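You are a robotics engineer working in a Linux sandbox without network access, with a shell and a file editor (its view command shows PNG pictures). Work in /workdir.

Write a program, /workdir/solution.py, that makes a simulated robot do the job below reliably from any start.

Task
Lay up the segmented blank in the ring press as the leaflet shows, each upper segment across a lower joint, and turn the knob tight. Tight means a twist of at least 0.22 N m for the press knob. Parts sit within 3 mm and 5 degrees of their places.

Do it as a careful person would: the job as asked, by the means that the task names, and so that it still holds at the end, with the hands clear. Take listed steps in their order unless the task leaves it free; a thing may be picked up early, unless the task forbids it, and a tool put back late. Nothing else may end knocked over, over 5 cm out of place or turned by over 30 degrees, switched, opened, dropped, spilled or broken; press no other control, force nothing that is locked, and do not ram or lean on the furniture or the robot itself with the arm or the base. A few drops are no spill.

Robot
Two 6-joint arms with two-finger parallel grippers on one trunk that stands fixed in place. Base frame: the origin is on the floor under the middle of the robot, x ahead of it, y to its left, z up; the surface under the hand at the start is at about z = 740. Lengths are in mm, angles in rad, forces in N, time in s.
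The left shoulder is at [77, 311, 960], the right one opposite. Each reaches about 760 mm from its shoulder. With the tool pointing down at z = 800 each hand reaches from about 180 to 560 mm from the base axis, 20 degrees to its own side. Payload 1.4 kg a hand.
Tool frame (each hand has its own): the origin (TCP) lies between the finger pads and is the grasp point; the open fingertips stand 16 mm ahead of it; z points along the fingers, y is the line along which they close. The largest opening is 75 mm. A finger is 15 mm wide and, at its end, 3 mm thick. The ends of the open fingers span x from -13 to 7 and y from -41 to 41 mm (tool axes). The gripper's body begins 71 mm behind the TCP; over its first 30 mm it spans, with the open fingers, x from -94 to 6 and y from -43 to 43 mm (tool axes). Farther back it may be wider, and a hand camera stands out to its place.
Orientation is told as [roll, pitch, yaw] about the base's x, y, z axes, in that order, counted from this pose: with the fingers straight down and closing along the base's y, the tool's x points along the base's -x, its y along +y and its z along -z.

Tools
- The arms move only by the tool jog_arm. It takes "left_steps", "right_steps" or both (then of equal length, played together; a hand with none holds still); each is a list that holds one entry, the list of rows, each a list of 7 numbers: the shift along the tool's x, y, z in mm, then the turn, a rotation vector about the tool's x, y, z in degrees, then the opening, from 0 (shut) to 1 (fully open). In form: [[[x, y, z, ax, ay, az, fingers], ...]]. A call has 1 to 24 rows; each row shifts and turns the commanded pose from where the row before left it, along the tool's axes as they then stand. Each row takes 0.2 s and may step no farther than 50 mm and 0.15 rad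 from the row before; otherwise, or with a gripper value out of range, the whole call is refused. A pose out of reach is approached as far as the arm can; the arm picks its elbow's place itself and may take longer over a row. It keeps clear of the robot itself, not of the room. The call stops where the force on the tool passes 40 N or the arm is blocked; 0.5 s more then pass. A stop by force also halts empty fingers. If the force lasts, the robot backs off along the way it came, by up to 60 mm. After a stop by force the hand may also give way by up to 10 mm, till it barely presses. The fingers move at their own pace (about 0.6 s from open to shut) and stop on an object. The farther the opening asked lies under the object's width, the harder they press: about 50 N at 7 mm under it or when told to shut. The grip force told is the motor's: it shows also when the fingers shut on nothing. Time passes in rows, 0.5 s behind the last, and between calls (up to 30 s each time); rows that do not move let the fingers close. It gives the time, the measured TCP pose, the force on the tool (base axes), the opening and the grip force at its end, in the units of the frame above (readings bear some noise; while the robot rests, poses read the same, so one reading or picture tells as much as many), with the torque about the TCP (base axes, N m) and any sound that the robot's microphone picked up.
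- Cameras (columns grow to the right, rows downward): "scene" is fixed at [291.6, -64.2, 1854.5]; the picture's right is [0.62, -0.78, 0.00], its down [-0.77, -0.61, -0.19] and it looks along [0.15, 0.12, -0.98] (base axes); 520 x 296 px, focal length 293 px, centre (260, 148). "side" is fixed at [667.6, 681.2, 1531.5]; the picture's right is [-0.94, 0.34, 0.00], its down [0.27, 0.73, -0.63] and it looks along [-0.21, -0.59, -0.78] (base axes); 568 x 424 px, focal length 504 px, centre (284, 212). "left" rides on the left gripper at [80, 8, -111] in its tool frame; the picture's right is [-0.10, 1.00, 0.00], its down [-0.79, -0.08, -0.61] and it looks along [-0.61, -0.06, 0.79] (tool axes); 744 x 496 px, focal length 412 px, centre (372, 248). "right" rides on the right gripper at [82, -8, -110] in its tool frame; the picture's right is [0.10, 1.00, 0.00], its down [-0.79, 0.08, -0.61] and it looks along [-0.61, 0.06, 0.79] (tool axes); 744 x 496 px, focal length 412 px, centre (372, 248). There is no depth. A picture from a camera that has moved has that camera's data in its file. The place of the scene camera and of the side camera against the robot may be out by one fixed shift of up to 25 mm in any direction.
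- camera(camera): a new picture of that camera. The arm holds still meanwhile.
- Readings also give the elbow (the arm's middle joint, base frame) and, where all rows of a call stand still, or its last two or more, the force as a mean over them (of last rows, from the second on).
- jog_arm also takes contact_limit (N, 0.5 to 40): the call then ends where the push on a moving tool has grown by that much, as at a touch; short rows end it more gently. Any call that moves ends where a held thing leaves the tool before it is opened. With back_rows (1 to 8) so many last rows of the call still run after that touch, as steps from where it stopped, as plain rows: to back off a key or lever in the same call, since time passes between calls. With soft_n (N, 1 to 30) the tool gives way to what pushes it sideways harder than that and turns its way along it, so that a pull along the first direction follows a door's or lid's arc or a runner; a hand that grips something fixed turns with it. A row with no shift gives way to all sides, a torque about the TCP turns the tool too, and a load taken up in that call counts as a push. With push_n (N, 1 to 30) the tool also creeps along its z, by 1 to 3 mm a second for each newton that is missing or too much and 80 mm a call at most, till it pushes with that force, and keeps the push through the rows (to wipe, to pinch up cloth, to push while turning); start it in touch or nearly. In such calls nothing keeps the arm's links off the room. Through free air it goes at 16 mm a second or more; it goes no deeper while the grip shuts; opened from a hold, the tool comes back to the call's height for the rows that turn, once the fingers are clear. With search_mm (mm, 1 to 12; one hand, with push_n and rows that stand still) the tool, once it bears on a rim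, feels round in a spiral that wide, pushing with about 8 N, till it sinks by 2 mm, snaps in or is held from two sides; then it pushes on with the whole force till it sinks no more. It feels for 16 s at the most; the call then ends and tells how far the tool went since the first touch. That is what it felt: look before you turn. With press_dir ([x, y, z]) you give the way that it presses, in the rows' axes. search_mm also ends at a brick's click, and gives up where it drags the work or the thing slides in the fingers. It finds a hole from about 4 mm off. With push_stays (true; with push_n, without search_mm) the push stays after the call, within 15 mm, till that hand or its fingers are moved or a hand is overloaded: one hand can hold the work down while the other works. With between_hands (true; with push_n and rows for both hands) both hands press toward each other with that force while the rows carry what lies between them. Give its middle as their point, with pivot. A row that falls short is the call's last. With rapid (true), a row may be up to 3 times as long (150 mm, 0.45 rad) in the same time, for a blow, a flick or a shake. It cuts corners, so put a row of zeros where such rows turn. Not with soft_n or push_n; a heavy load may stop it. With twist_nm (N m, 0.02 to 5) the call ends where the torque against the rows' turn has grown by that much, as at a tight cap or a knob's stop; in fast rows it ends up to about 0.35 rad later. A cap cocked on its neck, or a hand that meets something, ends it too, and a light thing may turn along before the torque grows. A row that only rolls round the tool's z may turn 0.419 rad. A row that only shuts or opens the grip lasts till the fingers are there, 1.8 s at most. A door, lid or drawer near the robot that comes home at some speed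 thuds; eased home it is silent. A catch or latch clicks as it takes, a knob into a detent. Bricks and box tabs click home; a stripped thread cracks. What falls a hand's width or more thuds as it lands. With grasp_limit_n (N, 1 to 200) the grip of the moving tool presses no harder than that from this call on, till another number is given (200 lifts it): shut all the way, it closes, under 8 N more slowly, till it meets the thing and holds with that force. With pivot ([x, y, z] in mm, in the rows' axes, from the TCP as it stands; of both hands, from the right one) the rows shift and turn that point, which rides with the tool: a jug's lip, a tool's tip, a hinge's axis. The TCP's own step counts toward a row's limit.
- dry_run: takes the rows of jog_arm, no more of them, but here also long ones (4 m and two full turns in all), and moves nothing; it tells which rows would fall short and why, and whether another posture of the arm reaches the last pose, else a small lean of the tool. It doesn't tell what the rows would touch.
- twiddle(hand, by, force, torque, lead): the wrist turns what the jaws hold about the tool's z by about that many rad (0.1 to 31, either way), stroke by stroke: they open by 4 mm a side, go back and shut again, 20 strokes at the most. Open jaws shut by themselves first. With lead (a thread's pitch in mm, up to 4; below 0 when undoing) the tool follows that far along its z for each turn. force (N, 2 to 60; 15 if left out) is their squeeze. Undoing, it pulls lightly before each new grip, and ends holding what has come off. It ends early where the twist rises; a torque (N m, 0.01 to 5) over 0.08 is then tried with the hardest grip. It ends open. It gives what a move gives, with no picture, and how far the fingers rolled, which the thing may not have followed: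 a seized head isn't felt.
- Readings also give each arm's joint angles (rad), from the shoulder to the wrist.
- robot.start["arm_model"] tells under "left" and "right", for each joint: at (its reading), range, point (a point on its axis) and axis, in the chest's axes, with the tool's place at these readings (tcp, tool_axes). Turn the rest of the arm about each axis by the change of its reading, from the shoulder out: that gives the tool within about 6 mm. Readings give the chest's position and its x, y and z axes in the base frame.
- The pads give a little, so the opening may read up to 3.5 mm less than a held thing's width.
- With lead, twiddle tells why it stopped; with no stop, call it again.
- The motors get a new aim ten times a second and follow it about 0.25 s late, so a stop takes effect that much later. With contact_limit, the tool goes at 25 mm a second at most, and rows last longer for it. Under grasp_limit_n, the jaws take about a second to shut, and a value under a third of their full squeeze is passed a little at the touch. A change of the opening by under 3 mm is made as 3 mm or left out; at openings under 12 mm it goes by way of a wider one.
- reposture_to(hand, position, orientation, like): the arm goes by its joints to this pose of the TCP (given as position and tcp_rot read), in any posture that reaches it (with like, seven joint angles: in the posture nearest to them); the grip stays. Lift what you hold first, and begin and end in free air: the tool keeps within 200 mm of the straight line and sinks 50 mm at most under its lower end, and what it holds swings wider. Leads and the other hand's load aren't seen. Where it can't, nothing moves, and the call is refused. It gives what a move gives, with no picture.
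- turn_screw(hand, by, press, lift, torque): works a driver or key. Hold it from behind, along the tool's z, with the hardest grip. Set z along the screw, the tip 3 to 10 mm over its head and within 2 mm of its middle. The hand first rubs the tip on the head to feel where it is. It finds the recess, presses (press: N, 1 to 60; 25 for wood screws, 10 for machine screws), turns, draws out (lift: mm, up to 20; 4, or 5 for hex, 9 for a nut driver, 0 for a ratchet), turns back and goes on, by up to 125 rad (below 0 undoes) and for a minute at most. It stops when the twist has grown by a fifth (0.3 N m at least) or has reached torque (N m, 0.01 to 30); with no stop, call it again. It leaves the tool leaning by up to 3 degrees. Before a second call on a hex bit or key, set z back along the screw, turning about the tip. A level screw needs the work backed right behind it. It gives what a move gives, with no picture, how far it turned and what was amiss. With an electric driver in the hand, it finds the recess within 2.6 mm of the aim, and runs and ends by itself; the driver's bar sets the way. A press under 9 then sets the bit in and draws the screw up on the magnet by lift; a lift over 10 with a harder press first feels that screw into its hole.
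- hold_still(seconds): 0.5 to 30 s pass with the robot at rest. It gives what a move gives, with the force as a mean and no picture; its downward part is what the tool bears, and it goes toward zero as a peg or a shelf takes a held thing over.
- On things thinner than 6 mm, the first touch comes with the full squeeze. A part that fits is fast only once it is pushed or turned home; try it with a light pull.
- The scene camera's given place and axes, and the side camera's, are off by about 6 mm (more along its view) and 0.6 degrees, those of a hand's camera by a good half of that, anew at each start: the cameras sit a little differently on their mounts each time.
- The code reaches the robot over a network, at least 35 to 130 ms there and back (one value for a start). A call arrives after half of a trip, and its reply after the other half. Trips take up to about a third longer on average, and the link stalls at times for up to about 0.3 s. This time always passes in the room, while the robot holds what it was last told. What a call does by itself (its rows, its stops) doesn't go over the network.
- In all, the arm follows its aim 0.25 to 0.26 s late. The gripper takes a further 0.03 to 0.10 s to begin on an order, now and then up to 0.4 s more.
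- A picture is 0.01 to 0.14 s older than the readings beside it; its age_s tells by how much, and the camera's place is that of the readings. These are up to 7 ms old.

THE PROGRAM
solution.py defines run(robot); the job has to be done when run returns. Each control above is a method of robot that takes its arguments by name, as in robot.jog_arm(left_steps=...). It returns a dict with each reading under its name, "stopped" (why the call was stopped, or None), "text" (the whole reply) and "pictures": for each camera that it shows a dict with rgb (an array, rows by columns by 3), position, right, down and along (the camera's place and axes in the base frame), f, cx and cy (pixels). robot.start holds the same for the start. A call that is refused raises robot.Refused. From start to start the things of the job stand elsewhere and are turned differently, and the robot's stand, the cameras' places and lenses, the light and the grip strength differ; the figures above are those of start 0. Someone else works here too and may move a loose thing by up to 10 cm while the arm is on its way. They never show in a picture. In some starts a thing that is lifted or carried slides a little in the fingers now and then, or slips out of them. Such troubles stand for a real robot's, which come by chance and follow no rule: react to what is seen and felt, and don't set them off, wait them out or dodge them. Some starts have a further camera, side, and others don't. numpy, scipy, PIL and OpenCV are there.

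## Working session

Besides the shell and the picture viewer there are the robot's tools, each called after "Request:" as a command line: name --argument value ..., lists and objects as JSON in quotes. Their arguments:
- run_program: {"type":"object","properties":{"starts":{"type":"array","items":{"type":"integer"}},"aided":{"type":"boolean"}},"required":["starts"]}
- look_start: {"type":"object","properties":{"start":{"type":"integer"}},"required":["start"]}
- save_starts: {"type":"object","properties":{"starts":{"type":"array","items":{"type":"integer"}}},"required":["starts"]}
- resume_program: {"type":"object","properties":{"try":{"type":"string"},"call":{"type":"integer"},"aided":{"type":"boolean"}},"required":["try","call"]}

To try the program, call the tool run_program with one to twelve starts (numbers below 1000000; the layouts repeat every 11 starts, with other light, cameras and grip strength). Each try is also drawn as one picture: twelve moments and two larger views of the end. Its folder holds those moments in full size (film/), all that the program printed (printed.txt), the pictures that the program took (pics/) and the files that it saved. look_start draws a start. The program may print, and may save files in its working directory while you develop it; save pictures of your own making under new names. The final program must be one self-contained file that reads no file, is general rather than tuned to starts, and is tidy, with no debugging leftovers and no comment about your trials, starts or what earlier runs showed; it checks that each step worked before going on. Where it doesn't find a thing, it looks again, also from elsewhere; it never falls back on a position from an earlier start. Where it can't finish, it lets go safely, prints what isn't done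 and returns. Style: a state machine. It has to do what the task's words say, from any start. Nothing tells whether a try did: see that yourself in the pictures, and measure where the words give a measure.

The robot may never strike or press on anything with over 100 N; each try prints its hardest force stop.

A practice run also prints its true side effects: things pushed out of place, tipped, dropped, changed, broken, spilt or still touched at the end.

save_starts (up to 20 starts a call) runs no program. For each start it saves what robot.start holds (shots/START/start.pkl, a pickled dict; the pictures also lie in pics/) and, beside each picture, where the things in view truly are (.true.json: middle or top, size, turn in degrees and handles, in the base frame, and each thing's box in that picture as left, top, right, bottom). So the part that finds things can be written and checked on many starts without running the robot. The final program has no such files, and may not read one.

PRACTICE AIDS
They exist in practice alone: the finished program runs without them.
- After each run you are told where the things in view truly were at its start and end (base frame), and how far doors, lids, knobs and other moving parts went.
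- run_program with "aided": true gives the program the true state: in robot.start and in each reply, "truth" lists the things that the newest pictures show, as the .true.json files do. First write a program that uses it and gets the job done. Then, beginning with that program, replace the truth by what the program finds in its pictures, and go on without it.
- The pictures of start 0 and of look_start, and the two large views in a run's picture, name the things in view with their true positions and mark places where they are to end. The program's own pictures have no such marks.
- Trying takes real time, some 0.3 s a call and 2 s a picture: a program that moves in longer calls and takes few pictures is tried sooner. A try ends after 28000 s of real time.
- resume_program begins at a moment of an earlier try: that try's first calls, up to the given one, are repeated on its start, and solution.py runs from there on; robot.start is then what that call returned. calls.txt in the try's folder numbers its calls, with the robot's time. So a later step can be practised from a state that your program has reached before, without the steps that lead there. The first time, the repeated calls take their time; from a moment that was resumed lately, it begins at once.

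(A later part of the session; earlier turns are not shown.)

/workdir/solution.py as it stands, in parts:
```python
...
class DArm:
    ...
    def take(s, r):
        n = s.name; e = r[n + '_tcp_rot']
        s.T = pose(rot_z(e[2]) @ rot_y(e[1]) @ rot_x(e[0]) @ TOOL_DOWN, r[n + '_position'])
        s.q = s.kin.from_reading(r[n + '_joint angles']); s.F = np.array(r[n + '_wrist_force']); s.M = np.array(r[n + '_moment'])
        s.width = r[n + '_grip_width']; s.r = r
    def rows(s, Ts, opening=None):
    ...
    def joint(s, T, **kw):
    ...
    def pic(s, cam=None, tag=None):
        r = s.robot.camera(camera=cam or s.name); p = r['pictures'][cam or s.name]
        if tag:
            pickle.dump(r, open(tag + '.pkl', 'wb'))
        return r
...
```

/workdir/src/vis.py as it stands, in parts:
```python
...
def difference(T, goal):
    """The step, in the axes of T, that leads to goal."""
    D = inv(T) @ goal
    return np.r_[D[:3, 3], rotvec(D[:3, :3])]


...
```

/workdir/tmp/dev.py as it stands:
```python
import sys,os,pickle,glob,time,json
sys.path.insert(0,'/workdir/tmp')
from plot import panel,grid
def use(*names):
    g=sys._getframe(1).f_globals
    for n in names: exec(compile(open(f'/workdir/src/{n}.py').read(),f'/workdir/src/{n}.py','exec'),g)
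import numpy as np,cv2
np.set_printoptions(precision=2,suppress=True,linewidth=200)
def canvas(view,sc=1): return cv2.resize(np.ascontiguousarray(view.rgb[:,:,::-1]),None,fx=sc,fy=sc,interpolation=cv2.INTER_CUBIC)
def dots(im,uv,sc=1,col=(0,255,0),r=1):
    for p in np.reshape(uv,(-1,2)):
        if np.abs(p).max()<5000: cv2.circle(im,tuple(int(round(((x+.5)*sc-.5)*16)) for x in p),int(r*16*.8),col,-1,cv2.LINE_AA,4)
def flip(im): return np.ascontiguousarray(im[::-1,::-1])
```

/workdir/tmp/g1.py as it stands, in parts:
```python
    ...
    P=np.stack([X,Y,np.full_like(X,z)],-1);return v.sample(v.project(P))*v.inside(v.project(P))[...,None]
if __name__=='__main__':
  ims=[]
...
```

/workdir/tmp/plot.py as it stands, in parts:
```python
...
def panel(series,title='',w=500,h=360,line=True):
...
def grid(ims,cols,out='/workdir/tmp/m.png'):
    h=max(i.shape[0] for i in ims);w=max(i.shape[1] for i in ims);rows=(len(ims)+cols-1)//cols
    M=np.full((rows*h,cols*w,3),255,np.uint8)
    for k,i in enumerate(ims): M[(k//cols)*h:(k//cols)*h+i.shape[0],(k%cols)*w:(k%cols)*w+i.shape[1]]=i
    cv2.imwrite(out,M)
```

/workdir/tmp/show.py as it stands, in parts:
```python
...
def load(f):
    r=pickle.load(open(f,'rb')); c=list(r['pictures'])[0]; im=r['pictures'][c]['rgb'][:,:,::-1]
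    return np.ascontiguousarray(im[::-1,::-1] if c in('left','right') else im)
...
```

Request:
run_program --starts '[0,3,7]'

```text
start 0: the program ran to its end; ended at 258 s after 228 calls; force stops 0; side effects: none; picture: runs/010_start0/film.png
truly, at the start (base frame, mm): ring press middle [570.0, 0.0, 796.0], turned -90.0 degrees; walnut segment middle [418.0, -29.0, 760.0], turned -120.0 degrees; walnut segment middle [384.0, 94.0, 754.0], turned 68.0 degrees; walnut segment middle [387.0, 320.0, 755.0], turned -19.0 degrees; walnut segment middle [430.0, 248.0, 760.0], turned 124.0 degrees; walnut segment middle [525.0, -155.0, 760.0], turned -90.0 degrees; walnut segment middle [403.0, -148.0, 756.0], turned -67.0 degrees; walnut segment middle [361.0, -276.0, 751.0], turned -70.0 degrees; walnut segment middle [298.0, -349.0, 751.0], turned 155.0 degrees; maple segment middle [716.0, 44.0, 760.0], turned -98.0 degrees; maple segment middle [695.0, 149.0, 760.0], turned -34.0 degrees; maple segment middle [525.0, 395.0, 760.0], turned -92.0 degrees; maple segment middle [631.0, 367.0, 760.0], turned 140.0 degrees; padauk segment middle [569.0, 141.0, 760.0], turned -138.0 degrees; padauk segment middle [706.0, -80.0, 760.0], turned 172.0 degrees; padauk segment middle [525.0, -240.0, 760.0], turned -90.0 degrees
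truly, at the end (base frame, mm): ring press middle [570.0, 0.0, 796.0], turned -90.0 degrees; walnut segment middle [418.0, -29.0, 760.0], turned -120.0 degrees; walnut segment middle [384.0, 94.0, 754.0], turned 68.0 degrees; walnut segment middle [387.0, 320.0, 755.0], turned -19.0 degrees; walnut segment middle [430.0, 248.0, 760.0], turned 124.0 degrees; walnut segment middle [525.0, -155.0, 760.0], turned -90.0 degrees; walnut segment middle [403.0, -148.0, 756.0], turned -67.0 degrees; walnut segment middle [361.0, -276.0, 751.0], turned -70.0 degrees; walnut segment middle [298.0, -349.0, 751.0], turned 155.0 degrees; maple segment middle [716.0, 44.0, 760.0], turned -98.0 degrees; maple segment middle [695.0, 149.0, 760.0], turned -34.0 degrees; maple segment middle [525.0, 395.0, 760.0], turned -92.0 degrees; maple segment middle [631.0, 367.0, 760.0], turned 140.0 degrees; padauk segment middle [569.0, 141.0, 760.0], turned -138.0 degrees; padauk segment middle [706.0, -80.0, 760.0], turned 172.0 degrees; padauk segment middle [525.0, -240.0, 760.0], turned -90.0 degrees
0.26 -1.03  0.76  1.31 -0.69  0.87] [-0.06  0.02 -0.22 -0.21  0.36 -0.62] [-0.05  0.03 -0.24 -0.22  0.36 -0.62]
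settle right [-0.09 -0.86  0.65  2.04  0.59  1.23] [-0.08  0.03 -0.1  -0.92 -0.07 -0.49] [-0.07  0.05 -0.14 -0.94 -0.07 -0.49]
settle left [-0.48  1.51 -1.09 -0.17 -0.93  1.56] [ 0.04  0.04 -0.04  0.05  0.22 -1.16] [ 0.03  0.02  0.03  0.04  0.28 -1.23]
settle right [ 0.43  1.01 -0.78 -0.3   0.86 -1.88] [-0.01 -0.03  0.2   0.05 -0.25  1.33] [-0.02 -0.07  0.25  0.03 -0.26  1.33]
settle left [-0.11 -1.42  0.91  1.07  1.14 -1.73] [ 0.04  0.04 -0.05 -0.07 -0.66  1.38] [ 0.05  0.07 -0.13 -0.04 -0.66  1.38]
settle right [ 0.19 -1.81  1.69  0.78 -1.38  2.14] [ 0.    0.02 -0.07 -0.25  0.58 -1.2 ] [ 0.    0.04 -0.11 -0.27  0.58 -1.19]
bend 60 t 240.6 cmd [660.26 360.23 902.78] err [-0.86 -4.63  8.42] rot [-0.17 -0.9  -0.94] dq [-0.34 -1.44  1.08 -0.55 -0.62  0.17] F [-10.4  -1.   -1.9] w 0.0
bend 40 t 242.3 cmd [696.61 363.87 913.27] err [ 0.69 -4.47 11.63] rot [-0.14 -1.24 -0.94] dq [-0.23 -1.44  0.62 -0.55 -0.62  0.17] F [-12.9  -1.8  -1.1] w 0.0
bend 30 t 244.2 cmd [709.56 365.17 917.  ] err [ 1.14 -3.97 11.8 ] rot [-0.15 -1.13 -0.83] dq [-0.23 -1.24  0.25 -0.21 -0.62  0.17] F [-16.8  -1.5  -2.3] w 0.0
bend 25 t 245.8 cmd [714.68 365.69 918.47] err [ 0.42 -3.99 12.43] rot [-0.14 -1.24 -0.83] dq [-0.23 -1.46  0.73 -0.35 -0.62  0.17] F [-15.6  -1.6  -1.9] w 0.0
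bend 20 t 247.6 cmd [718.88 366.11 919.67] err [ 1.52 -3.81 13.53] rot [-0.13 -1.3  -0.83] dq [-0.23 -1.04 -0.35  0.08 -0.62  0.17] F [-15.6  -1.6  -2. ] w 0.0
bend 15 t 249.3 cmd [722.16 366.44 920.59] err [ 1.34 -3.64 12.31] rot [-0.14 -1.24 -0.83] dq [-0.11 -1.2   0.24 -0.18 -0.62  0.17] F [-13.5  -1.7  -1.9] w 0.0
bend 10 t 250.9 cmd [724.52 366.67 921.24] err [ 0.68 -3.47 10.06] rot [-0.17 -0.9  -0.82] dq [-0.11 -1.25  0.77 -0.44 -0.62  0.17] F [-9.5 -1.7 -1.5] w 0.0
bend 5 t 252.6 cmd [725.94 366.82 921.6 ] err [-2.14 -3.82  2.8 ] rot [-0.28  0.18 -0.77] dq [-0.11 -2.15  3.65 -1.38 -0.62  0.17] F [-16.3  -2.   -2.2] w 0.0
bend 1 t 254.3 cmd [726.4  366.86 921.69] err [-4.7  -4.06 -7.79] rot [-0.41  1.55 -0.7 ] dq [-0.11 -2.85  6.56 -2.22 -0.62  0.17] F [-19.1  -2.5  -3.8] w 0.0
bend 10 t 255.9 cmd [724.52 366.67 921.24] err [-3.62 -3.57 -7.64] rot [-0.42  1.67 -0.7 ] dq [-0.11  0.99 -1.18  1.85 -0.62  0.17] F [-20.9  -1.4  -3.9] w 0.0
bend 20 t 257.6 cmd [718.88 366.11 919.67] err [ -0.58  -3.21 -15.57] rot [-0.42  1.67 -0.7 ] dq [-0.11  2.28 -1.95  1.4  -0.62  0.17] F [13.4  2.   0.5] w 0.0

start 3: the program ran to its end; ended at 251 s after 228 calls; force stops 0; side effects: none; picture: runs/010_start3/film.png
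truly, at the start (base frame, mm): ring press middle [570.0, 150.0, 796.0], turned -90.0 degrees; walnut segment middle [395.0, 295.0, 755.0], turned 126.0 degrees; walnut segment middle [433.0, 218.0, 760.0], turned -33.0 degrees; walnut segment middle [307.0, 490.0, 751.0], turned 171.0 degrees; walnut segment middle [366.0, 379.0, 751.0], turned 154.0 degrees; walnut segment middle [433.0, 56.0, 760.0], turned -41.0 degrees; walnut segment middle [358.0, 38.0, 751.0], turned -94.0 degrees; walnut segment middle [463.0, -176.0, 760.0], turned -80.0 degrees; walnut segment middle [444.0, -257.0, 758.0], turned -65.0 degrees; maple segment middle [664.0, 275.0, 760.0], turned 159.0 degrees; maple segment middle [566.0, 319.0, 760.0], turned 162.0 degrees; maple segment middle [614.0, 520.0, 760.0], turned 108.0 degrees; maple segment middle [614.0, 398.0, 760.0], turned -74.0 degrees; padauk segment middle [711.0, 153.0, 760.0], turned 89.0 degrees; padauk segment middle [707.0, 50.0, 760.0], turned -175.0 degrees; padauk segment middle [535.0, -168.0, 760.0], turned 68.0 degrees
truly, at the end (base frame, mm): ring press middle [570.0, 150.0, 796.0], turned -90.0 degrees; walnut segment middle [395.0, 295.0, 755.0], turned 126.0 degrees; walnut segment middle [433.0, 218.0, 760.0], turned -33.0 degrees; walnut segment middle [307.0, 490.0, 751.0], turned 171.0 degrees; walnut segment middle [366.0, 379.0, 751.0], turned 154.0 degrees; walnut segment middle [433.0, 56.0, 760.0], turned -41.0 degrees; walnut segment middle [358.0, 38.0, 751.0], turned -94.0 degrees; walnut segment middle [463.0, -176.0, 760.0], turned -80.0 degrees; walnut segment middle [444.0, -257.0, 758.0], turned -65.0 degrees; maple segment middle [664.0, 275.0, 760.0], turned 159.0 degrees;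 maple segment middle [566.0, 319.0, 760.0], turned 162.0 degrees; maple segment middle [614.0, 520.0, 760.0], turned 108.0 degrees; maple segment middle [614.0, 398.0, 760.0], turned -74.0 degrees; padauk segment middle [711.0, 153.0, 760.0], turned 89.0 degrees; padauk segment middle [707.0, 50.0, 760.0], turned -175.0 degrees; padauk segment middle [535.0, -168.0, 760.0], turned 68.0 degrees
 [-0.03 -1.38  1.27  1.31 -0.82  1.23] [-0.03 -0.02 -0.   -0.38  0.18 -0.56] [-0.03 -0.02 -0.04 -0.4   0.21 -0.61]
settle right [-0.49 -0.87  0.48  1.65  1.21 -1.36] [ 0.08  0.02 -0.19 -0.1  -0.29  0.57] [ 0.08  0.04 -0.23 -0.13 -0.29  0.57]
settle left [-0.46  1.2  -1.07 -0.2  -0.82  1.75] [-0.   -0.04  0.16  0.08  0.3  -1.39] [ 0.03 -0.09  0.21  0.1   0.31 -1.38]
settle right [ 0.24  0.41  0.6  -1.07  0.83 -2.  ] [ 0.01 -0.01  0.04 -0.01 -0.32  1.29] [-0.02 -0.02  0.05 -0.   -0.33  1.28]
settle left [-0.19 -1.82  1.96  0.6   1.4  -1.9 ] [ 0.01  0.05 -0.05 -0.33 -0.61  1.18] [ 0.02  0.08 -0.11 -0.33 -0.6   1.17]
settle right [ 0.18 -1.33  0.51  1.36 -1.29  1.53] [-0.01  0.03 -0.1  -0.11  0.55 -1.22] [-0.02  0.03 -0.08 -0.22  0.53 -1.2 ]
bend 60 t 234.6 cmd [660.26 360.23 902.78] err [-0.66 -5.73  8.32] rot [ 0.16 -0.93 -1.23] dq [-0.4  -1.33  0.96 -0.44 -0.62  0.57] F [-11.9  -1.1  -1. ] w 0.0
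bend 40 t 236.1 cmd [696.61 363.87 913.27] err [ 0.69 -4.97 13.23] rot [ 0.19 -1.27 -1.17] dq [-0.34 -1.44  0.45 -0.32 -0.62  0.57] F [-11.5  -2.2  -1.3] w 0.0
bend 30 t 237.7 cmd [709.56 365.17 917.  ] err [ 0.84 -4.87 14.7 ] rot [ 0.19 -1.27 -1.17] dq [-0.34 -1.3  -0.03  0.08 -0.62  0.57] F [-13.8  -1.6  -2.1] w 0.0
bend 25 t 239.3 cmd [714.68 365.69 918.47] err [-0.28 -4.99 13.73] rot [ 0.14 -1.21 -1.22] dq [-0.34 -1.86  1.07 -0.35 -0.62  0.57] F [-16.1  -1.8  -2.5] w 0.0
bend 20 t 240.9 cmd [718.88 366.11 919.67] err [-0.48 -4.71 12.33] rot [ 0.17 -1.1  -1.17] dq [-0.34 -2.13  2.06 -1.01 -0.62  0.57] F [-15.3  -2.3  -2.4] w 0.0
bend 15 t 242.5 cmd [722.16 366.44 920.59] err [-0.46 -4.44 12.81] rot [ 0.18 -1.15 -1.06] dq [-0.23 -2.58  2.88 -1.5  -0.62  0.57] F [-14.   -1.5  -3.7] w 0.0
bend 10 t 244.1 cmd [724.52 366.67 921.24] err [ 0.68 -4.27 11.76] rot [ 0.13 -0.99 -1.1 ] dq [-0.23 -1.42  0.77 -0.44 -0.62  0.57] F [-10.   -1.2  -0.5] w 0.0
bend 5 t 245.7 cmd [725.94 366.82 921.6 ] err [ 1.86 -4.02 12.9 ] rot [ 0.16 -1.39 -1.1 ] dq [-0.23 -2.26  2.45 -1.56 -0.62  0.57] F [-2.5 -0.4  0.2] w 0.0
bend 1 t 247.3 cmd [726.4  366.86 921.69] err [ 0.6  -3.96 13.81] rot [ 0.19 -1.27 -1.  ] dq [-0.23 -3.94  5.53 -2.91 -0.62  0.57] F [-8.2 -0.4 -0.2] w 0.0
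bend 10 t 248.9 cmd [724.52 366.67 921.24] err [ -2.92  -3.97 -11.34] rot [-0.15  1.69 -1.03] dq [-0.23  1.1  -0.43  1.05 -0.62  0.57] F [ 7.7 -0.2  0. ] w 0.0
bend 20 t 250.5 cmd [718.88 366.11 919.67] err [ -3.28  -4.11 -14.77] rot [-0.17  1.86 -1.03] dq [-0.23  0.9   0.57  0.48 -0.62  0.57] F [13.5  1.5  1.5] w 0.0

start 7: the program ran to its end; ended at 244 s after 228 calls; force stops 0; side effects: none; picture: runs/010_start7/film.png
truly, at the start (base frame, mm): ring press middle [570.0, -50.0, 796.0], turned -90.0 degrees; walnut segment middle [305.0, -24.0, 751.0], turned -35.0 degrees; walnut segment middle [402.0, -44.0, 757.0], turned 29.0 degrees; walnut segment middle [480.0, 348.0, 760.0], turned -2.0 degrees; walnut segment middle [325.0, 202.0, 751.0], turned -1.0 degrees; walnut segment middle [480.0, -198.0, 760.0], turned -79.0 degrees; walnut segment middle [415.0, -191.0, 760.0], turned -146.0 degrees; walnut segment middle [360.0, -296.0, 751.0], turned 40.0 degrees; walnut segment middle [405.0, -446.0, 758.0], turned 162.0 degrees; maple segment middle [664.0, 148.0, 760.0], turned 126.0 degrees; maple segment middle [702.0, 46.0, 760.0], turned -49.0 degrees; maple segment middle [562.0, 356.0, 759.0], turned -76.0 degrees; maple segment middle [700.0, 218.0, 760.0], turned -174.0 degrees; padauk segment middle [711.0, -155.0, 760.0], turned -133.0 degrees; padauk segment middle [604.0, -251.0, 760.0], turned 150.0 degrees; padauk segment middle [536.0, -188.0, 760.0], turned -72.0 degrees
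truly, at the end (base frame, mm): ring press middle [570.0, -50.0, 796.0], turned -90.0 degrees; walnut segment middle [305.0, -24.0, 751.0], turned -35.0 degrees; walnut segment middle [402.0, -44.0, 757.0], turned 29.0 degrees; walnut segment middle [480.0, 348.0, 760.0], turned -2.0 degrees; walnut segment middle [325.0, 202.0, 751.0], turned -1.0 degrees; walnut segment middle [480.0, -198.0, 760.0], turned -79.0 degrees; walnut segment middle [415.0, -191.0, 760.0], turned -146.0 degrees; walnut segment middle [360.0, -296.0, 751.0], turned 40.0 degrees; walnut segment middle [405.0, -446.0, 758.0], turned 162.0 degrees; maple segment middle [664.0, 148.0, 760.0], turned 126.0 degrees; maple segment middle [702.0, 46.0, 760.0], turned -49.0 degrees; maple segment middle [562.0, 356.0, 759.0], turned -76.0 degrees; maple segment middle [700.0, 218.0, 760.0], turned -174.0 degrees; padauk segment middle [711.0, -155.0, 760.0], turned -133.0 degrees; padauk segment middle [604.0, -251.0, 760.0], turned 150.0 degrees; padauk segment middle [536.0, -188.0, 760.0], turned -72.0 degrees
eft [ 0.35 -0.8   0.45  2.1  -1.   -0.66] [ 0.12 -0.04 -0.02 -0.99  0.12  0.58] [ 0.12 -0.03 -0.08 -0.98  0.13  0.59]
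settle right [ 0.3  -1.03  0.92  2.12  0.88  0.94] [ 0.04  0.02 -0.16 -1.03 -0.27 -0.13] [ 0.04  0.05 -0.23 -1.   -0.27 -0.14]
settle left [-0.04  1.35 -0.75 -0.7  -1.22  2.18] [ 0.02 -0.04  0.13  0.01  0.27 -1.23] [ 0.03 -0.06  0.12  0.07  0.28 -1.28]
settle right [ 0.32  1.52 -1.19 -0.39  1.12 -2.28] [-0.16 -0.07  0.17  0.05 -0.26  1.52] [-0.18 -0.08  0.16  0.1  -0.26  1.51]
settle left [-0.38 -1.32  1.11  1.1   1.52 -1.94] [-0.01 -0.   -0.25 -0.65 -0.73  1.27] [ 0.    0.02 -0.27 -0.64 -0.73  1.28]
settle right [ 0.34 -1.38  1.51  0.65 -1.52  2.05] [-0.04  0.24 -0.72 -0.15  0.56 -1.51] [-0.04  0.27 -0.79 -0.13  0.51 -1.5 ]
bend 60 t 228.8 cmd [660.26 360.23 902.78] err [ 0.24 -5.63  9.32] rot [ 0.27 -0.97 -1.1 ] dq [-0.4  -1.21  0.68 -0.44 -0.39  0.57] F [-10.7  -1.2  -0.2] w 0.0
bend 40 t 230.3 cmd [696.61 363.87 913.27] err [ 1.69 -5.87 13.43] rot [ 0.3  -1.37 -1.1 ] dq [-0.52 -1.33  0.22 -0.32 -0.27  0.52] F [-12.2  -1.3  -1. ] w 0.0
bend 30 t 231.9 cmd [709.56 365.17 917.  ] err [ 1.74 -5.77 12.6 ] rot [ 0.29 -1.26 -1.1 ] dq [-0.52 -1.13  0.02 -0.21 -0.27  0.52] F [-14.6  -1.1  -1.8] w 0.0
bend 25 t 233.4 cmd [714.68 365.69 918.47] err [ 2.62 -5.49 12.73] rot [ 0.29 -1.26 -1.1 ] dq [-0.4  -0.66 -0.88  0.22 -0.27  0.52] F [-15.7  -1.4  -3.2] w 0.0
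bend 20 t 235.0 cmd [718.88 366.11 919.67] err [ 3.22 -5.31 12.63] rot [ 0.29 -1.26 -1.1 ] dq [-0.4  -0.24 -1.55  0.48 -0.27  0.52] F [-14.3  -1.9  -2.6] w 0.0
bend 15 t 236.6 cmd [722.16 366.44 920.59] err [ 2.84 -5.34 12.61] rot [ 0.29 -1.26 -1.04] dq [-0.4  -0.4  -1.36  0.34 -0.27  0.52] F [-12.5  -2.5  -1. ] w 0.0
bend 10 t 238.2 cmd [724.52 366.67 921.24] err [ 2.48 -5.07 12.76] rot [ 0.3  -1.26 -0.98] dq [-0.4  -0.5  -0.95  0.19 -0.27  0.52] F [-10.6  -2.2  -0.3] w 0.0
bend 5 t 239.7 cmd [725.94 366.82 921.6 ] err [ 2.46 -5.12 13.  ] rot [ 0.31 -1.37 -0.98] dq [-0.4  -1.58  0.96 -0.87 -0.27  0.52] F [-7.8 -1.2  0.1] w 0.0
bend 1 t 241.3 cmd [726.4  366.86 921.69] err [ 2.   -4.96 12.91] rot [ 0.31 -1.37 -0.98] dq [-0.4  -3.42  4.96 -2.91 -0.27  0.52] F [-6.8 -0.8  0.2] w 0.0
bend 10 t 242.8 cmd [724.52 366.67 921.24] err [ 3.88 -4.57 13.46] rot [ 0.31 -1.37 -0.98] dq [-0.34  0.99 -4.04  1.68 -0.27  0.52] F [-0.8 -1.2  1.6] w 0.0
bend 20 t 244.4 cmd [718.88 366.11 919.67] err [ -2.38  -5.01 -18.07] rot [-0.01  2.22 -0.93] dq [-0.34  2.05 -1.38  1.45 -0.27  0.52] F [14.7  1.2 -0.2] w 0.0
```

```bash
cd /workdir && cat > tmp/p1.py <<'E'
import sys;sys.path.insert(0,'/workdir/tmp')
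from dev import *
logs=[pickle.load(open(f'runs/010_start{s}/pulse.pkl','rb')) for s in (0,3,7)]
ims=[]
for j in range(6):
    ser=[]
    for L in logs:
        for a in range(2):
            x=np.degrees([l['amp'][a][j] for l in L]);y=np.degrees([l['q1'][a][j]-l['q'][a][j] for l in L]);ser.append((x,np.clip(y,-1.5,1.5)))
    ims.append(panel(ser,f'J{j}',line=False,w=520,h=420))
    d=np.degrees([l['q2'][a][j]-l['q1'][a][j] for L in logs for l in L if l['q2'] for a in range(2)]);print(j,'after',d.std().round(3),np.abs(d).max().round(3))
grid(ims,3)
E
python3 tmp/p1.py
```

```text
0 after 0.02 0.087
1 after 0.016 0.067
2 after 0.038 0.314
3 after 0.031 0.219
4 after 0.024 0.138
5 after 0.023 0.155
```

View /workdir/tmp/m.png

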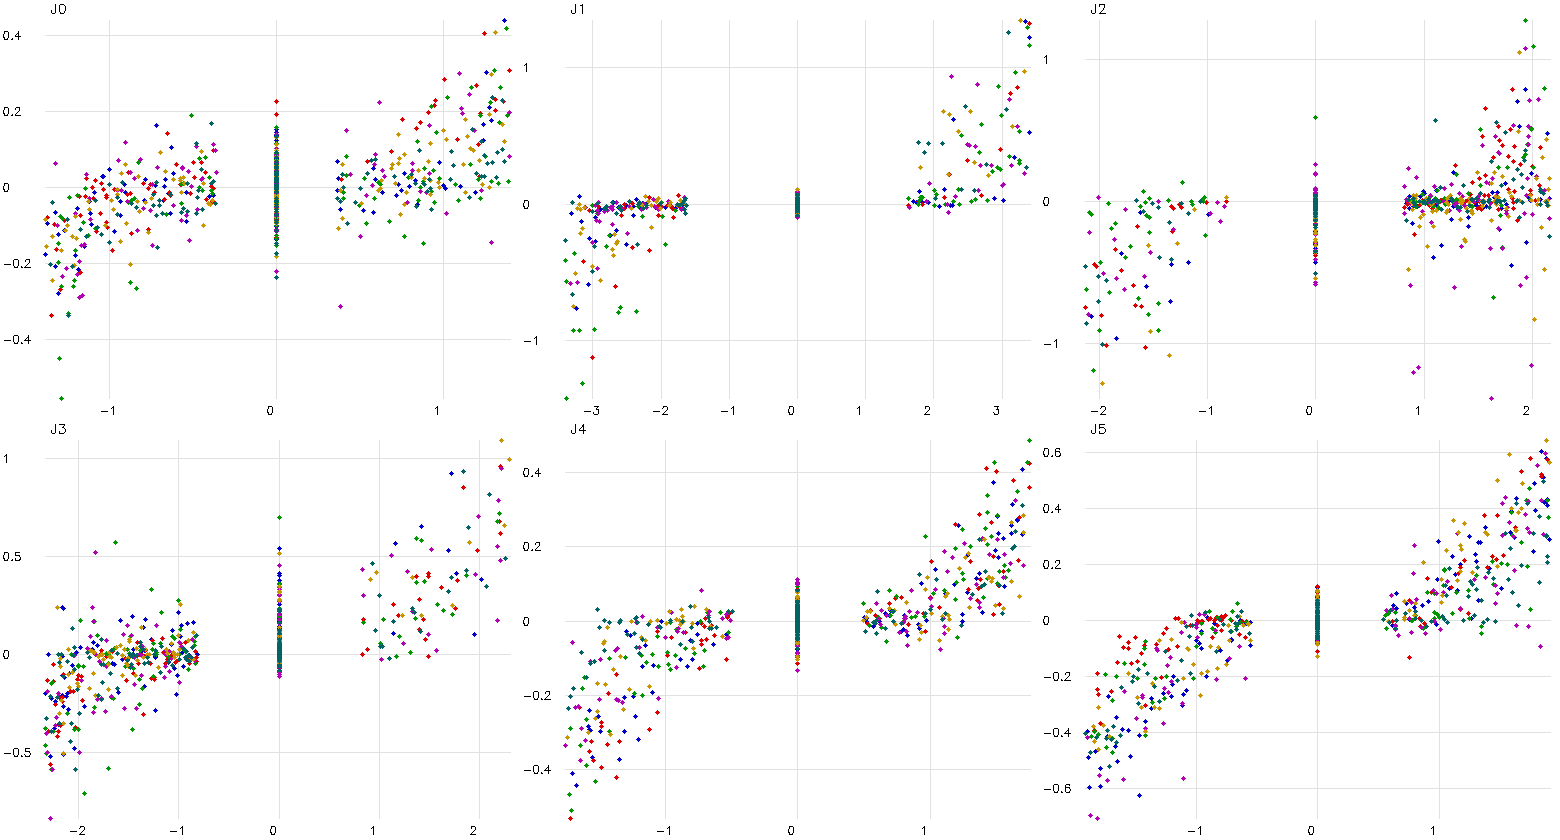

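```bash
cd /workdir && cat > tmp/p2.py <<'E'
import sys;sys.path.insert(0,'/workdir/tmp')
from dev import *
logs=[pickle.load(open(f'runs/010_start{s}/pulse.pkl','rb')) for s in (0,3,7)]
A=np.degrees([l['amp'][a] for L in logs for l in L for a in range(2)]);D=np.degrees([l['q1'][a]-l['q'][a] for L in logs for l in L for a in range(2)])
Dp=np.r_[np.zeros((2,6)),D[:-2]];Ap=np.r_[np.zeros((2,6)),A[:-2]];K=np.array([l['k'] for L in logs for l in L for a in range(2)])
for j in range(6):
    m=A[:,j]==0
    X=np.c_[np.delete(A,j,1),np.delete(D,j,1),Dp[:,j],Ap[:,j],np.ones(len(A))][m]
    c=np.linalg.lstsq(X,D[m,j],rcond=None)[0]
    print(j,'sd',D[m,j].std().round(3),'res',(D[m,j]-X@c).std().round(3),'A',np.insert(c[:5],j,0).round(3),'D',np.insert(c[5:10],j,0).round(2),'prev',c[10:].round(3))
    for nm,mm in (('no J1',A[:,1]==0),('no J1,J2',(A[:,1]==0)&(A[:,2]==0)),('no J0-2',(A[:,:3]==0).all(1))):
        print('    ',nm,(m&mm).sum(),D[m&mm,j].mean().round(3),D[m&mm,j].std().round(3))
ims=[]
for j in range(6):
    m=(A[:,1]==0)|(j==1)
    ims.append(panel([(A[m&(K==k),j],np.clip(D[m&(K==k),j],-1.5,1.5)) for k in range(3)],f'J{j}',line=False,w=520,h=360))
grid(ims,3)
L=logs[0]
for l in L[5:25]: print(np.degrees(l['amp'][0]),np.degrees(l['q1'][0]-l['q'][0]))
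E
python3 tmp/p2.py
```

```text
0 sd 0.059 res 0.05 A [ 0.    0.    0.    0.    0.01 -0.01] D [ 0.   -0.02 -0.02 -0.02 -0.17  0.07] prev [ 0.17  0.02 -0.  ]
     no J1 317 -0.003 0.05
     no J1,J2 151 -0.009 0.05
     no J0-2 151 -0.009 0.05
1 sd 0.028 res 0.028 A [-0.  0. -0. -0. -0.  0.] D [ 0.03  0.    0.01  0.03  0.02 -0.  ] prev [ 0.01  0.   -0.  ]
     no J1 628 0.001 0.028
     no J1,J2 287 0.003 0.027
     no J0-2 151 0.004 0.027
2 sd 0.107 res 0.095 A [ 0.   -0.    0.    0.04  0.   -0.01] D [-0.03 -0.03  0.   -0.25 -0.02  0.05] prev [ 0.11 -0.02 -0.  ]
     no J1 287 -0.048 0.107
     no J1,J2 287 -0.048 0.107
     no J0-2 151 -0.045 0.114
3 sd 0.1 res 0.085 A [-0.    0.    0.03  0.    0.01  0.01] D [-0.06  0.05 -0.21  0.   -0.05 -0.06] prev [ 0.13 -0.02  0.01]
     no J1 311 0.043 0.099
     no J1,J2 151 0.045 0.089
     no J0-2 77 0.043 0.091
4 sd 0.034 res 0.033 A [ 0.01  0.   -0.   -0.    0.    0.  ] D [-0.07 -0.02  0.01  0.02  0.   -0.01] prev [-0.01  0.01 -0.  ]
     no J1 328 -0.001 0.034
     no J1,J2 153 0.001 0.034
     no J0-2 77 0.003 0.031
5 sd 0.035 res 0.032 A [-0.02  0.   -0.    0.    0.01  0.  ] D [ 0.12 -0.    0.01  0.01 -0.05  0.  ] prev [-0.01  0.01  0.  ]
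     no J1 303 0.003 0.035
     no J1,J2 128 0.005 0.04
     no J0-2 66 -0.001 0.038
[ 0.59  0.   -0.    1.43  0.81  0.8 ] [ 0.02 -0.01 -0.43  0.65  0.01  0.05]
[ 0.  0.  0. -0. -0. -0.] [-0.04  0.01 -0.06  0.05  0.02 -0.01]
[-1.04  0.   -2.07 -1.02  0.    0.  ] [ 0.03 -0.04 -0.81 -0.11 -0.08  0.02]
[-1.38 -0.    1.93 -1.6  -0.   -0.  ] [-0.18 -0.02  0.79 -0.19  0.06 -0.01]
[ 0.   -0.    1.86 -1.24 -0.    0.  ] [-0.09  0.01  0.7  -0.28  0.02 -0.04]
[-0.38  0.   -1.34 -1.46 -1.23 -0.  ] [-0.02  0.05 -0.7   0.19 -0.26  0.04]
[ 0.73 -2.03  0.    0.   -1.15  1.91] [ 0.01 -0.02 -0.11  0.12 -0.07  0.29]
[ 1.1  -0.   -1.56 -2.24 -0.   -1.54] [ 0.   -0.02 -0.6  -0.37  0.08 -0.48]
[-0.   -3.16  0.   -0.    0.    1.78] [ 0.15 -0.12  0.    0.02 -0.04  0.49]
[-0.97 -2.7   1.31  1.78  0.    1.3 ] [-0.12  0.01 -0.06  0.42  0.01  0.21]
[ 0.    0.    0.   -0.    1.51  0.91] [-0.08 -0.   -0.03 -0.02  0.24  0.07]
[ 0.63  0.    0.   -0.    0.52 -1.37] [-0.01 -0.03 -0.01  0.01 -0.   -0.31]
[-0.91  0.    0.    0.   -0.    1.84] [ 0.01 -0.   -0.03 -0.01 -0.    0.6 ]
[-0.73  0.    0.   -0.    0.   -1.88] [ 0.    0.   -0.    0.    0.   -0.59]
[-0.   -3.31  0.   -2.33 -0.   -0.  ] [-0.05 -0.07 -0.04 -0.2  -0.02  0.12]
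[-1.09  0.    1.48  0.   -1.7  -1.56] [-0.01 -0.   -0.01 -0.   -0.41 -0.39]
[-0.    0.    1.11  1.15  0.   -0.  ] [-0.06 -0.01  0.08  0.11 -0.   -0.05]
[ 0.   -0.    0.   -0.    1.66  0.  ] [-0.01  0.04 -0.06 -0.03  0.27  0.05]
[ 0.   -0.   -0.   -0.    1.39 -1.89] [ 0.    0.   -0.01 -0.    0.02 -0.49]
[ 0.    2.27  0.   -0.    1.69  0.  ] [-0.09 -0.01 -0.    0.1   0.41 -0.04]
```

```bash
cd /workdir && cp src/kin.py tmp/kin_old.py
cat > src/kin.py <<'E'
import itertools
import math

import cv2
import numpy as np
from scipy.optimize import least_squares, linear_sum_assignment
from scipy.spatial import ConvexHull
from scipy.spatial.transform import Rotation

DEG = math.pi / 180
UP = np.array([0.0, 0.0, 1.0])
WORLD = np.eye(3)
TOOL_DOWN = np.diag([-1.0, 1.0, -1.0])


# --------------------------------------------------------------------------- geometry

def norm(v):
    return np.linalg.norm(v, axis=-1)


def unit(v):
    v = np.asarray(v, float)
    return v / np.maximum(norm(v), 1e-12)[..., None]


def wrap(a, period=2 * math.pi):
    return (a + period / 2) % period - period / 2


def rot(v):
    return Rotation.from_rotvec(v).as_matrix()


def rotvec(R):
    return Rotation.from_matrix(R).as_rotvec()


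def about(axis, angle):
    """Rotations about the x (0), y (1) or z (2) axis."""
    i, j = (axis + 1) % 3, (axis + 2) % 3
    R = np.zeros(np.shape(angle) + (3, 3))
    R[..., axis, axis] = 1.0
    R[..., i, i] = R[..., j, j] = np.cos(angle)
    R[..., j, i] = np.sin(angle)
    R[..., i, j] = -R[..., j, i]
    return R


def pose(R=WORLD, p=(0, 0, 0)):
    T = np.zeros(np.broadcast_shapes(np.shape(R)[:-2], np.shape(p)[:-1]) + (4, 4))
    T[..., :3, :3], T[..., :3, 3], T[..., 3, 3] = R, p, 1.0
    return T


def shift(p):
    return pose(WORLD, p)


def inv(T):
    Rt = np.swapaxes(T[..., :3, :3], -1, -2)
    return pose(Rt, -(Rt @ T[..., :3, 3:])[..., 0])


def apply(T, pts):
    """Points under one pose, or under each pose of a stack."""
    pts = np.asarray(pts, float)
    if T.ndim == 2:
        return pts @ T[:3, :3].T + T[:3, 3]
    return pts @ np.swapaxes(T[..., :3, :3], -1, -2) + T[..., None, :3, 3]


def nudged(T, step):
    return T @ pose(rot(step[3:]), step[:3])


def difference(T, goal):
    """The step, in the axes of T, that leads to goal."""
    D = inv(T) @ goal
    return np.r_[D[:3, 3], rotvec(D[:3, :3])]


def yaw_of(T):
    return math.atan2(T[1, 0], T[0, 0])


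def tilt_of(T):
    return math.acos(min(1.0, abs(T[2, 2])))


def tool_pose(p, yaw=0.0, tilt=0.0, spin=0.0):
    """Fingers down, tipped forward by tilt towards the heading yaw and spun about their own axis (degrees)."""
    return pose(about(2, yaw * DEG) @ about(1, -tilt * DEG) @ TOOL_DOWN @ about(2, spin * DEG), p)


class Kinematics:
    """One arm; its joints are azimuth, shoulder, elbow, wrist pitch, wrist lean and roll."""
    SHOULDER, UPPER, FORE, WRIST, STRAIGHT = 20.0, 264.0, 252.2, 74.0, 0.240
    TCP = np.array([44.0, 0.0, 166.3])
    LOW = np.array([-2.5, -1.535, 0.24, -1.535, -1.535, -2.059])
    HIGH = np.array([2.5, 2.059, 3.054, 1.535, 1.535, 2.059])

    def __init__(self, side):
        self.side = side
        self.base = np.array([60.0, 300.0 * side, 960.0])

    def from_reading(self, q):
        s = self.side
        return np.array([-s * q[0], q[1], q[3], q[4], s * (q[5] - math.pi / 2), -s * q[6]])

    def forward(self, q):
        az, shoulder, elbow, wrist, lean, roll = np.moveaxis(q, -1, 0)
        links = ((self.UPPER, shoulder), (self.FORE, shoulder + elbow - self.STRAIGHT),
                 (self.WRIST, shoulder + elbow + wrist))
        r = self.SHOULDER + sum(length * np.sin(a) for length, a in links)
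        z = sum(length * np.cos(a) for length, a in links)
        R = about(2, az) @ about(1, links[2][1]) @ about(0, -lean) @ about(2, roll)
        return pose(R, self.base + np.stack([r * np.cos(az), r * np.sin(az), z], -1) + R @ self.TCP)

    def inverse(self, T):
        """Elbow-up joints for the poses; NaN where they lie out of reach."""
        R = T[..., :3, :3]
        w = T[..., :3, 3] - R @ self.TCP - self.base
        az = np.arctan2(w[..., 1], w[..., 0])
        L = about(2, -az) @ R
        lean = np.arcsin(np.clip(L[..., 1, 2], -1, 1))
        pitch = (np.arctan2(L[..., 0, 2], L[..., 2, 2]) + 1.0) % (2 * math.pi) - 1.0
        roll = np.arctan2(L[..., 1, 0], L[..., 1, 1])
        r = np.hypot(w[..., 0], w[..., 1]) - self.SHOULDER - self.WRIST * np.sin(pitch)
        z = w[..., 2] - self.WRIST * np.cos(pitch)
        c = (r * r + z * z - self.UPPER ** 2 - self.FORE ** 2) / (2 * self.UPPER * self.FORE)
        bend = np.where(np.abs(c) <= 1, np.arccos(np.clip(c, -1, 1)), np.nan)
        shoulder = np.arctan2(r, z) - np.arctan2(self.FORE * np.sin(bend), self.UPPER + self.FORE * c)
        elbow = bend + self.STRAIGHT
        return np.stack([az, shoulder, elbow, pitch - shoulder - elbow, lean, roll], -1)

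    def jacobian(self, q):
        """Shift of the TCP and turn of the tool, in base axes, for a small step of each joint."""
        T, moved = self.forward(q), self.forward(q + 1e-5 * np.eye(6))
        return np.c_[moved[:, :3, 3] - T[:3, 3], rotvec(moved[:, :3, :3] @ T[:3, :3].T)].T / 1e-5

    def ease(self, q):
        """How far (degrees) the joints are from their limits; the bend of the elbow counts half."""
        low = (q - self.LOW) * [1, 1, 0.5, 1, 1, 1]
        return np.nan_to_num(np.minimum(low, self.HIGH - q).min(-1) / DEG, nan=-90.0)
E
cat > src/arm.py <<'E'


# --------------------------------------------------------------------------- arms

class Trouble(Exception):
    """A step did not go as planned; the job looks again and goes on."""


class Arm:
    """One arm with its hand. Poses are true ones: the readings plus the calibrated joint offsets."""
    MOUNTS = {"left": ((-28.45, -31.38, 91.77), (80.5, 7.9, -110.2)),
              "right": ((-30.59, -27.73, 81.12), (80.5, -7.9, -110.2))}
    OPEN = 75.0
    # Per joint: the lead that overcomes friction in a steady move, and the threshold, gain
    # and scatter of its answer to a pulse of one row.
    LEAD = np.array([0.33, 1.35, 0.8, 0.7, 0.55, 0.55]) * DEG
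    THRESHOLD = np.array([[0.85, 2.5, 1.3, 1.3, 0.9, 0.85], [0.85, 2.1, 1.2, 0.9, 0.9, 0.85]]) * DEG
    GAIN = np.array([0.4, 0.65, 0.7, 0.42, 0.3, 0.37])
    SCATTER = np.array([0.08, 0.22, 0.16, 0.08, 0.06, 0.06]) * DEG
    SUBSETS = np.array(list(itertools.product((0.0, 1.0), repeat=6)))[1:]

    def __init__(self, robot, name):
        self.robot, self.name = robot, name
        self.side = 1 if name == "left" else -1
        self.kin = Kinematics(self.side)
        turn, place = self.MOUNTS[name]
        self.nominal_mount = self.mount = pose(rot(np.array(turn) * DEG), place)
        self.offsets = np.zeros(6)
        self.lead = np.array([self.LEAD, self.LEAD])
        self.threshold = self.THRESHOLD.copy()
        self.read(robot.start)
        self.command, self.opening = self.reading, self.width

    @property
    def q(self):
        return self.joints + self.offsets

    @property
    def T(self):
        return self.kin.forward(self.q)

    def read(self, reply):
        roll, pitch, yaw = reply[self.name + "_tcp_rot"]
        R = about(2, yaw) @ about(1, pitch) @ about(0, roll) @ TOOL_DOWN
        self.reading = pose(R, reply[self.name + "_position"])
        self.width = reply[self.name + "_grip_width"]
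        self.moment = np.array(reply[self.name + "_moment"])
        q = self.kin.from_reading(reply[self.name + "_joint angles"])
        weights = np.repeat([0.01, 1.0], 3)
        A = np.r_[self.kin.jacobian(q) * weights[:, None], np.eye(6)]
        b = np.r_[self.twist(self.kin.forward(q), self.reading) * weights, np.zeros(6)]
        self.joints = q + np.linalg.lstsq(A, b, rcond=None)[0]

    @staticmethod
    def twist(T, goal):
        return np.r_[goal[:3, 3] - T[:3, 3], rotvec(goal[:3, :3] @ T[:3, :3].T)]

    def play(self, aims, opening=None, **options):
        """Sends the joint aims, one a row, and raises Trouble if the robot stops early."""
        if opening is not None:
            self.opening = float(np.clip(opening, 0.0, self.OPEN))
        stretch = 3.0 if options.get("rapid") else 1.0
        rows = []
        for goal in self.kin.forward(np.clip(np.array(aims) - self.offsets, self.kin.LOW + 0.02, self.kin.HIGH)):
            whole = difference(self.command, goal)
            parts = int(max(norm(whole[:3]) / 49.0, norm(whole[3:]) / 0.148) / stretch) + 1
            for left in range(parts, 0, -1):
                step = difference(self.command, goal) / left
                rows.append([*step[:3].tolist(), *(step[3:] / DEG).tolist(), self.opening / self.OPEN])
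                self.command = nudged(self.command, step)
        for i in range(0, len(rows), 24):
            reply = self.robot.jog_arm(**{self.name + "_steps": [rows[i:i + 24]]}, **options)
            self.read(reply)
            if reply["stopped"]:
                self.regain()
                raise Trouble(f"the {self.name} arm stopped: {reply['stopped']}")

    def regain(self):
        """Makes the present pose the commanded one."""
        self.command = self.reading
        roll, pitch, yaw = Rotation.from_matrix(self.reading[:3, :3] @ TOOL_DOWN).as_euler("xyz")
        self.read(self.robot.reposture_to(hand=self.name, position=self.reading[:3, 3].tolist(),
                                          orientation=[roll, pitch, yaw]))

    def grip(self, opening):
        """Sets the fingers to the opening (mm) with the arm at rest."""
        self.play([self.q] * 3, opening)

    def follow(self, waypoints, step=40.0, opening=None):
        """Moves through the joint waypoints, step mm a row at most, leading each joint by its friction."""
        knots = np.array([self.q, *waypoints])
        fine = np.concatenate([np.linspace(a, b, 8, endpoint=False) for a, b in zip(knots, knots[1:])] + [knots[-1:]])
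        T = self.kin.forward(fine)
        lengths = np.maximum(norm(np.diff(T[:, :3, 3], axis=0)), 330 * np.abs(np.diff(fine, axis=0)).max(1))
        travelled = np.r_[0, np.cumsum(lengths + 1e-6)]
        n = int(travelled[-1] / step + 2.5)
        pace = np.minimum(np.minimum(np.arange(n) + 1, n - np.arange(n)) * 0.4, 1.0)
        at = np.cumsum(pace) / pace.sum() * travelled[-1]
        path = np.stack([np.interp(at, travelled, column) for column in fine.T], 1)
        moves = np.diff(path, axis=0, prepend=[self.q])
        ways = np.sign(moves) * (np.abs(moves) > 0.03 * DEG) * (np.ptp(fine, axis=0) > 0.2 * DEG)
        aims = path + ways * np.where(ways > 0, self.lead[1], self.lead[0])
        self.play([*aims, aims[-1], aims[-1], path[-1]], opening)
        for j in np.flatnonzero(np.abs(moves[-3:].sum(0)) * np.abs(ways[-1]) > 1.0 * DEG):
            way = int(ways[-1, j] > 0)
            learnt = self.lead[way, j] + 0.25 * (path[-1, j] - self.q[j]) * ways[-1, j]
            self.lead[way, j] = np.clip(learnt, 0.3 * self.LEAD[j], 1.8 * self.LEAD[j])

    def line(self, goal, step=10.0, opening=None):
        """Moves the tool straight to the pose."""
        start = self.T
        whole = difference(start, goal)
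        n = int(norm(whole[:3]) / 15) + 1
        qs = self.kin.inverse(np.array([nudged(start, whole * i / n) for i in range(1, n + 1)]))
        if self.kin.ease(qs).min() < 1.0:
            raise Trouble(f"the {self.name} arm does not reach that far")
        self.follow(qs, step, opening)

    def misses(self, goal, axes, slack):
        """The way left to the goal along and about the axes, in multiples of the slack (mm, degrees)."""
        return self.weights(axes, slack) @ self.twist(self.T, goal)

    @staticmethod
    def weights(axes, slack):
        return np.kron(np.eye(2), axes.T) / (np.array(slack) * np.repeat([1.0, DEG], 3))[:, None]

    def settle(self, goal, axes, slack, tries=3):
        """Taps the joints towards the goal till the tool is within the slack; tells whether it is."""
        for _ in range(tries):
            miss = self.misses(goal, axes, slack)
            if np.abs(miss).max() < 0.75:
                return True
            self.tap(self.best_steps(miss, self.weights(axes, slack) @ self.kin.jacobian(self.q)))
        return np.abs(self.misses(goal, axes, slack)).max() < 0.75

    def best_steps(self, miss, J):
        """Joint steps that leave the least miss, given that every joint that moves adds scatter."""
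        effect = (J * J).sum(0)
        A = J * self.SUBSETS[:, None, :]
        At = np.swapaxes(A, 1, 2)
        steps = np.linalg.solve(At @ A + np.diag(0.02 * effect), (At @ miss)[..., None])[..., 0]
        scatter = self.SUBSETS * self.SCATTER ** 2 + 0.02 * steps ** 2
        return steps[(norm(miss - steps @ J.T) ** 2 + scatter @ effect).argmin()]

    def tap(self, steps):
        """Moves joints by small steps: a pulse for the finest ones, a held lead for the others."""
        before, ways, joints = self.q, np.sign(steps), np.arange(6)
        up = (steps > 0).astype(int)
        held = np.abs(steps) > 0.8 * DEG
        pulse = ways * (self.threshold[up, joints] + np.abs(steps) / self.GAIN)
        lead = np.where(held, steps + ways * self.lead[up, joints], 0.0)
        aims = [lead] * (3 * held.any()) + [np.where(held, lead, pulse), steps]
        self.play(before + np.array(aims), rapid=True)
        gone = (self.q - before) * ways
        for j in np.flatnonzero((ways != 0) & ~held):
            short = (abs(steps[j]) - gone[j]) / self.GAIN[j]
            learnt = self.threshold[up[j], j] + 0.45 * short
            self.threshold[up[j], j] = np.clip(learnt, 0.4 * self.THRESHOLD[0, j], 1.8 * self.THRESHOLD[0, j])
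E
cat > tmp/e7.py <<'E'
import pickle, time
np.set_printoptions(precision=2, suppress=True, linewidth=200)
def run(robot):
    t0 = time.time()
    L, R = Arm(robot, 'left'), Arm(robot, 'right')
    rng = np.random.default_rng(int(robot.start['pictures']['scene']['position'][0]))
    log = []
    for A in (L, R):
        s = A.side
        for k in range(14):
            while True:
                T = tool_pose([rng.uniform(380, 640), s * rng.uniform(100, 330), 900], rng.uniform(-60, 60), rng.uniform(20, 45))
                if A.kin.ease(A.kin.inverse(T)) > 10 and A.kin.ease(A.kin.inverse(shift([0, 0, 30]) @ T)) > 10: break
            up = shift([0, 0, 30]) @ T; rec = dict(arm=A.name)
            A.follow([A.kin.inverse(up)], opening=30); rec['transit'] = A.twist(A.T, up)
            n = 0
            while not A.settle(up, WORLD, (2, 2, 4, 2.5, 2.5, 2.5), 1) and n < 12: n += 1
            rec['n1'] = n + 1
            A.line(T); rec['line'] = A.twist(A.T, T)
            n = 0; tr = []
            while n < 15:
                q = A.q; m = A.misses(T, WORLD, (1, 1, 2, 2.5, 2.5, 2))
                if np.abs(m).max() < .75: break
                st = A.best_steps(m, A.weights(WORLD, (1, 1, 2, 2.5, 2.5, 2)) @ A.kin.jacobian(A.q)); th = A.threshold.copy(); A.tap(st); n += 1
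                tr.append((m, st, A.q - q, th))
            rec['n2'] = n; rec['tr'] = tr
            q = A.q; A.grip(60); A.grip(30); rec['grip'] = A.twist(A.kin.forward(q), A.T)
            log.append(rec)
        print(A.name, [r['n1'] for r in log[-14:]], [r['n2'] for r in log[-14:]], 'lead', (A.lead / DEG).ravel())
        A.follow([A.kin.inverse(tool_pose([300, 400 * s, 980]))])
    pickle.dump(log, open('log.pkl', 'wb'))
    A = R; T = tool_pose([400, -300, 950], 0, 20); A.follow([A.kin.inverse(T)])
    r = robot.jog_arm(right_steps=[[[0, 10, 0, 0, 0, 0, .4]] * 6], contact_limit=0.5); print(r['stopped'], r['right_position'])
    A.read(r); t = r['time']; A.regain(); print('regained', A.reading[:3, 3] - A.command[:3, 3], robot.hold_still(seconds=.5)['time'] - t)
    for y in (30, -30, 0):
        A.line(shift([0, y, 0]) @ T); print(A.twist(A.T, shift([0, y, 0]) @ T)[:3])
    print('real', time.time() - t0)
E
cat > tmp/mock.py <<'E'
import sys,pickle,runpy,os,numpy as np,math
sys.path.insert(0,'/workdir/src')
from kin import *
class Mock:
    class Refused(Exception): pass
    def __init__(s,n):
        s.start=pickle.load(open(f'/workdir/shots/{n}/start.pkl','rb'));s.t=0;s.calls=0;s.pics=0
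        s.K={'left':Kinematics(1),'right':Kinematics(-1)};s.T={};s.w={};s.q={}
        for h in s.K:
            e=s.start[h+'_tcp_rot'];s.T[h]=pose(about(2,e[2])@about(1,e[1])@about(0,e[0])@TOOL_DOWN,s.start[h+'_position']);s.w[h]=75
    def reply(s):
        r=dict(stopped=None,text='',time=s.t,pictures={});s.calls+=1
        for h,k in s.K.items():
            q=k.inverse(s.T[h]);e=Rotation.from_matrix(s.T[h][:3,:3]@TOOL_DOWN).as_euler('xyz')
            r.update({h+'_position':list(s.T[h][:3,3]),h+'_tcp_rot':list(e),h+'_wrist_force':[0,0,0],h+'_moment':[0,0,0],h+'_grip_width':s.w[h],h+'_finger_force':0,
              h+'_joint angles':[-k.side*q[0],q[1],0,q[2],q[3],k.side*q[4]+math.pi/2,-k.side*q[5]]})
        return r
    def jog_arm(s,left_steps=None,right_steps=None,rapid=False,**kw):
        for h,st in (('left',left_steps),('right',right_steps)):
            if st is None: continue
            assert 1<=len(st[0])<=24;n=len(st[0]);f=3 if rapid else 1
            for row in st[0]:
                assert np.linalg.norm(row[:3])<=50*f and np.radians(np.linalg.norm(row[3:6]))<=.15*f and 0<=row[6]<=1,row
                s.T[h]=s.T[h]@pose(rot(np.radians(row[3:6])),row[:3]);s.w[h]=row[6]*75
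                q=s.K[h].inverse(s.T[h])
                if s.K[h].ease(q)<0: print('MOCK: out of range',h,s.T[h][:3,3],q)
        s.t+=.2*n+.6
        return s.reply()
    def reposture_to(s,hand,position,orientation,like=None):
        e=orientation;s.T[hand]=pose(about(2,e[2])@about(1,e[1])@about(0,e[0])@TOOL_DOWN,position);return s.reply()
    def hold_still(s,seconds): s.t+=seconds;return s.reply()
    def camera(s,camera):
        s.pics+=1;return dict(stopped=None,text='',pictures={camera:s.start['pictures'][camera]})
if __name__=='__main__':
    os.makedirs('/tmp/mock',exist_ok=True);os.chdir('/tmp/mock')
    for n in sys.argv[1:]:
        m=Mock(int(n));runpy.run_path('/workdir/solution.py')['run'](m);print('mock',n,'t',m.t,'calls',m.calls,'pics',m.pics)
E
cat src/kin.py src/arm.py tmp/e7.py > solution.py && python3 tmp/mock.py 0 3 | tail -12
```

```text
[-0.  0.  0.]
real 0.26339054107666016
mock 0 t 237.69999999999987 calls 122 pics 0
left [1, 1, 1, 1, 1, 1, 1, 1, 1, 1, 1, 1, 1, 1] [0, 0, 0, 0, 0, 0, 0, 0, 0, 0, 0, 0, 0, 0] lead [0.33 1.35 0.8  0.7  0.55 0.55 0.33 1.35 0.8  0.7  0.55 0.55]
right [1, 1, 1, 1, 1, 1, 1, 1, 1, 1, 1, 1, 1, 1] [0, 0, 0, 0, 0, 0, 0, 0, 0, 0, 0, 0, 0, 0] lead [0.33 1.35 0.8  0.7  0.55 0.55 0.33 1.35 0.8  0.7  0.55 0.55]
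None [np.float64(399.99999999999994), np.float64(-240.0), np.float64(949.9999999999998)]
regained [0. 0. 0.] 0.5
[-0.  0.  0.]
[-0. -0. -0.]
[-0.  0.  0.]
real 0.2563772201538086
mock 3 t 241.6999999999999 calls 121 pics 0
```

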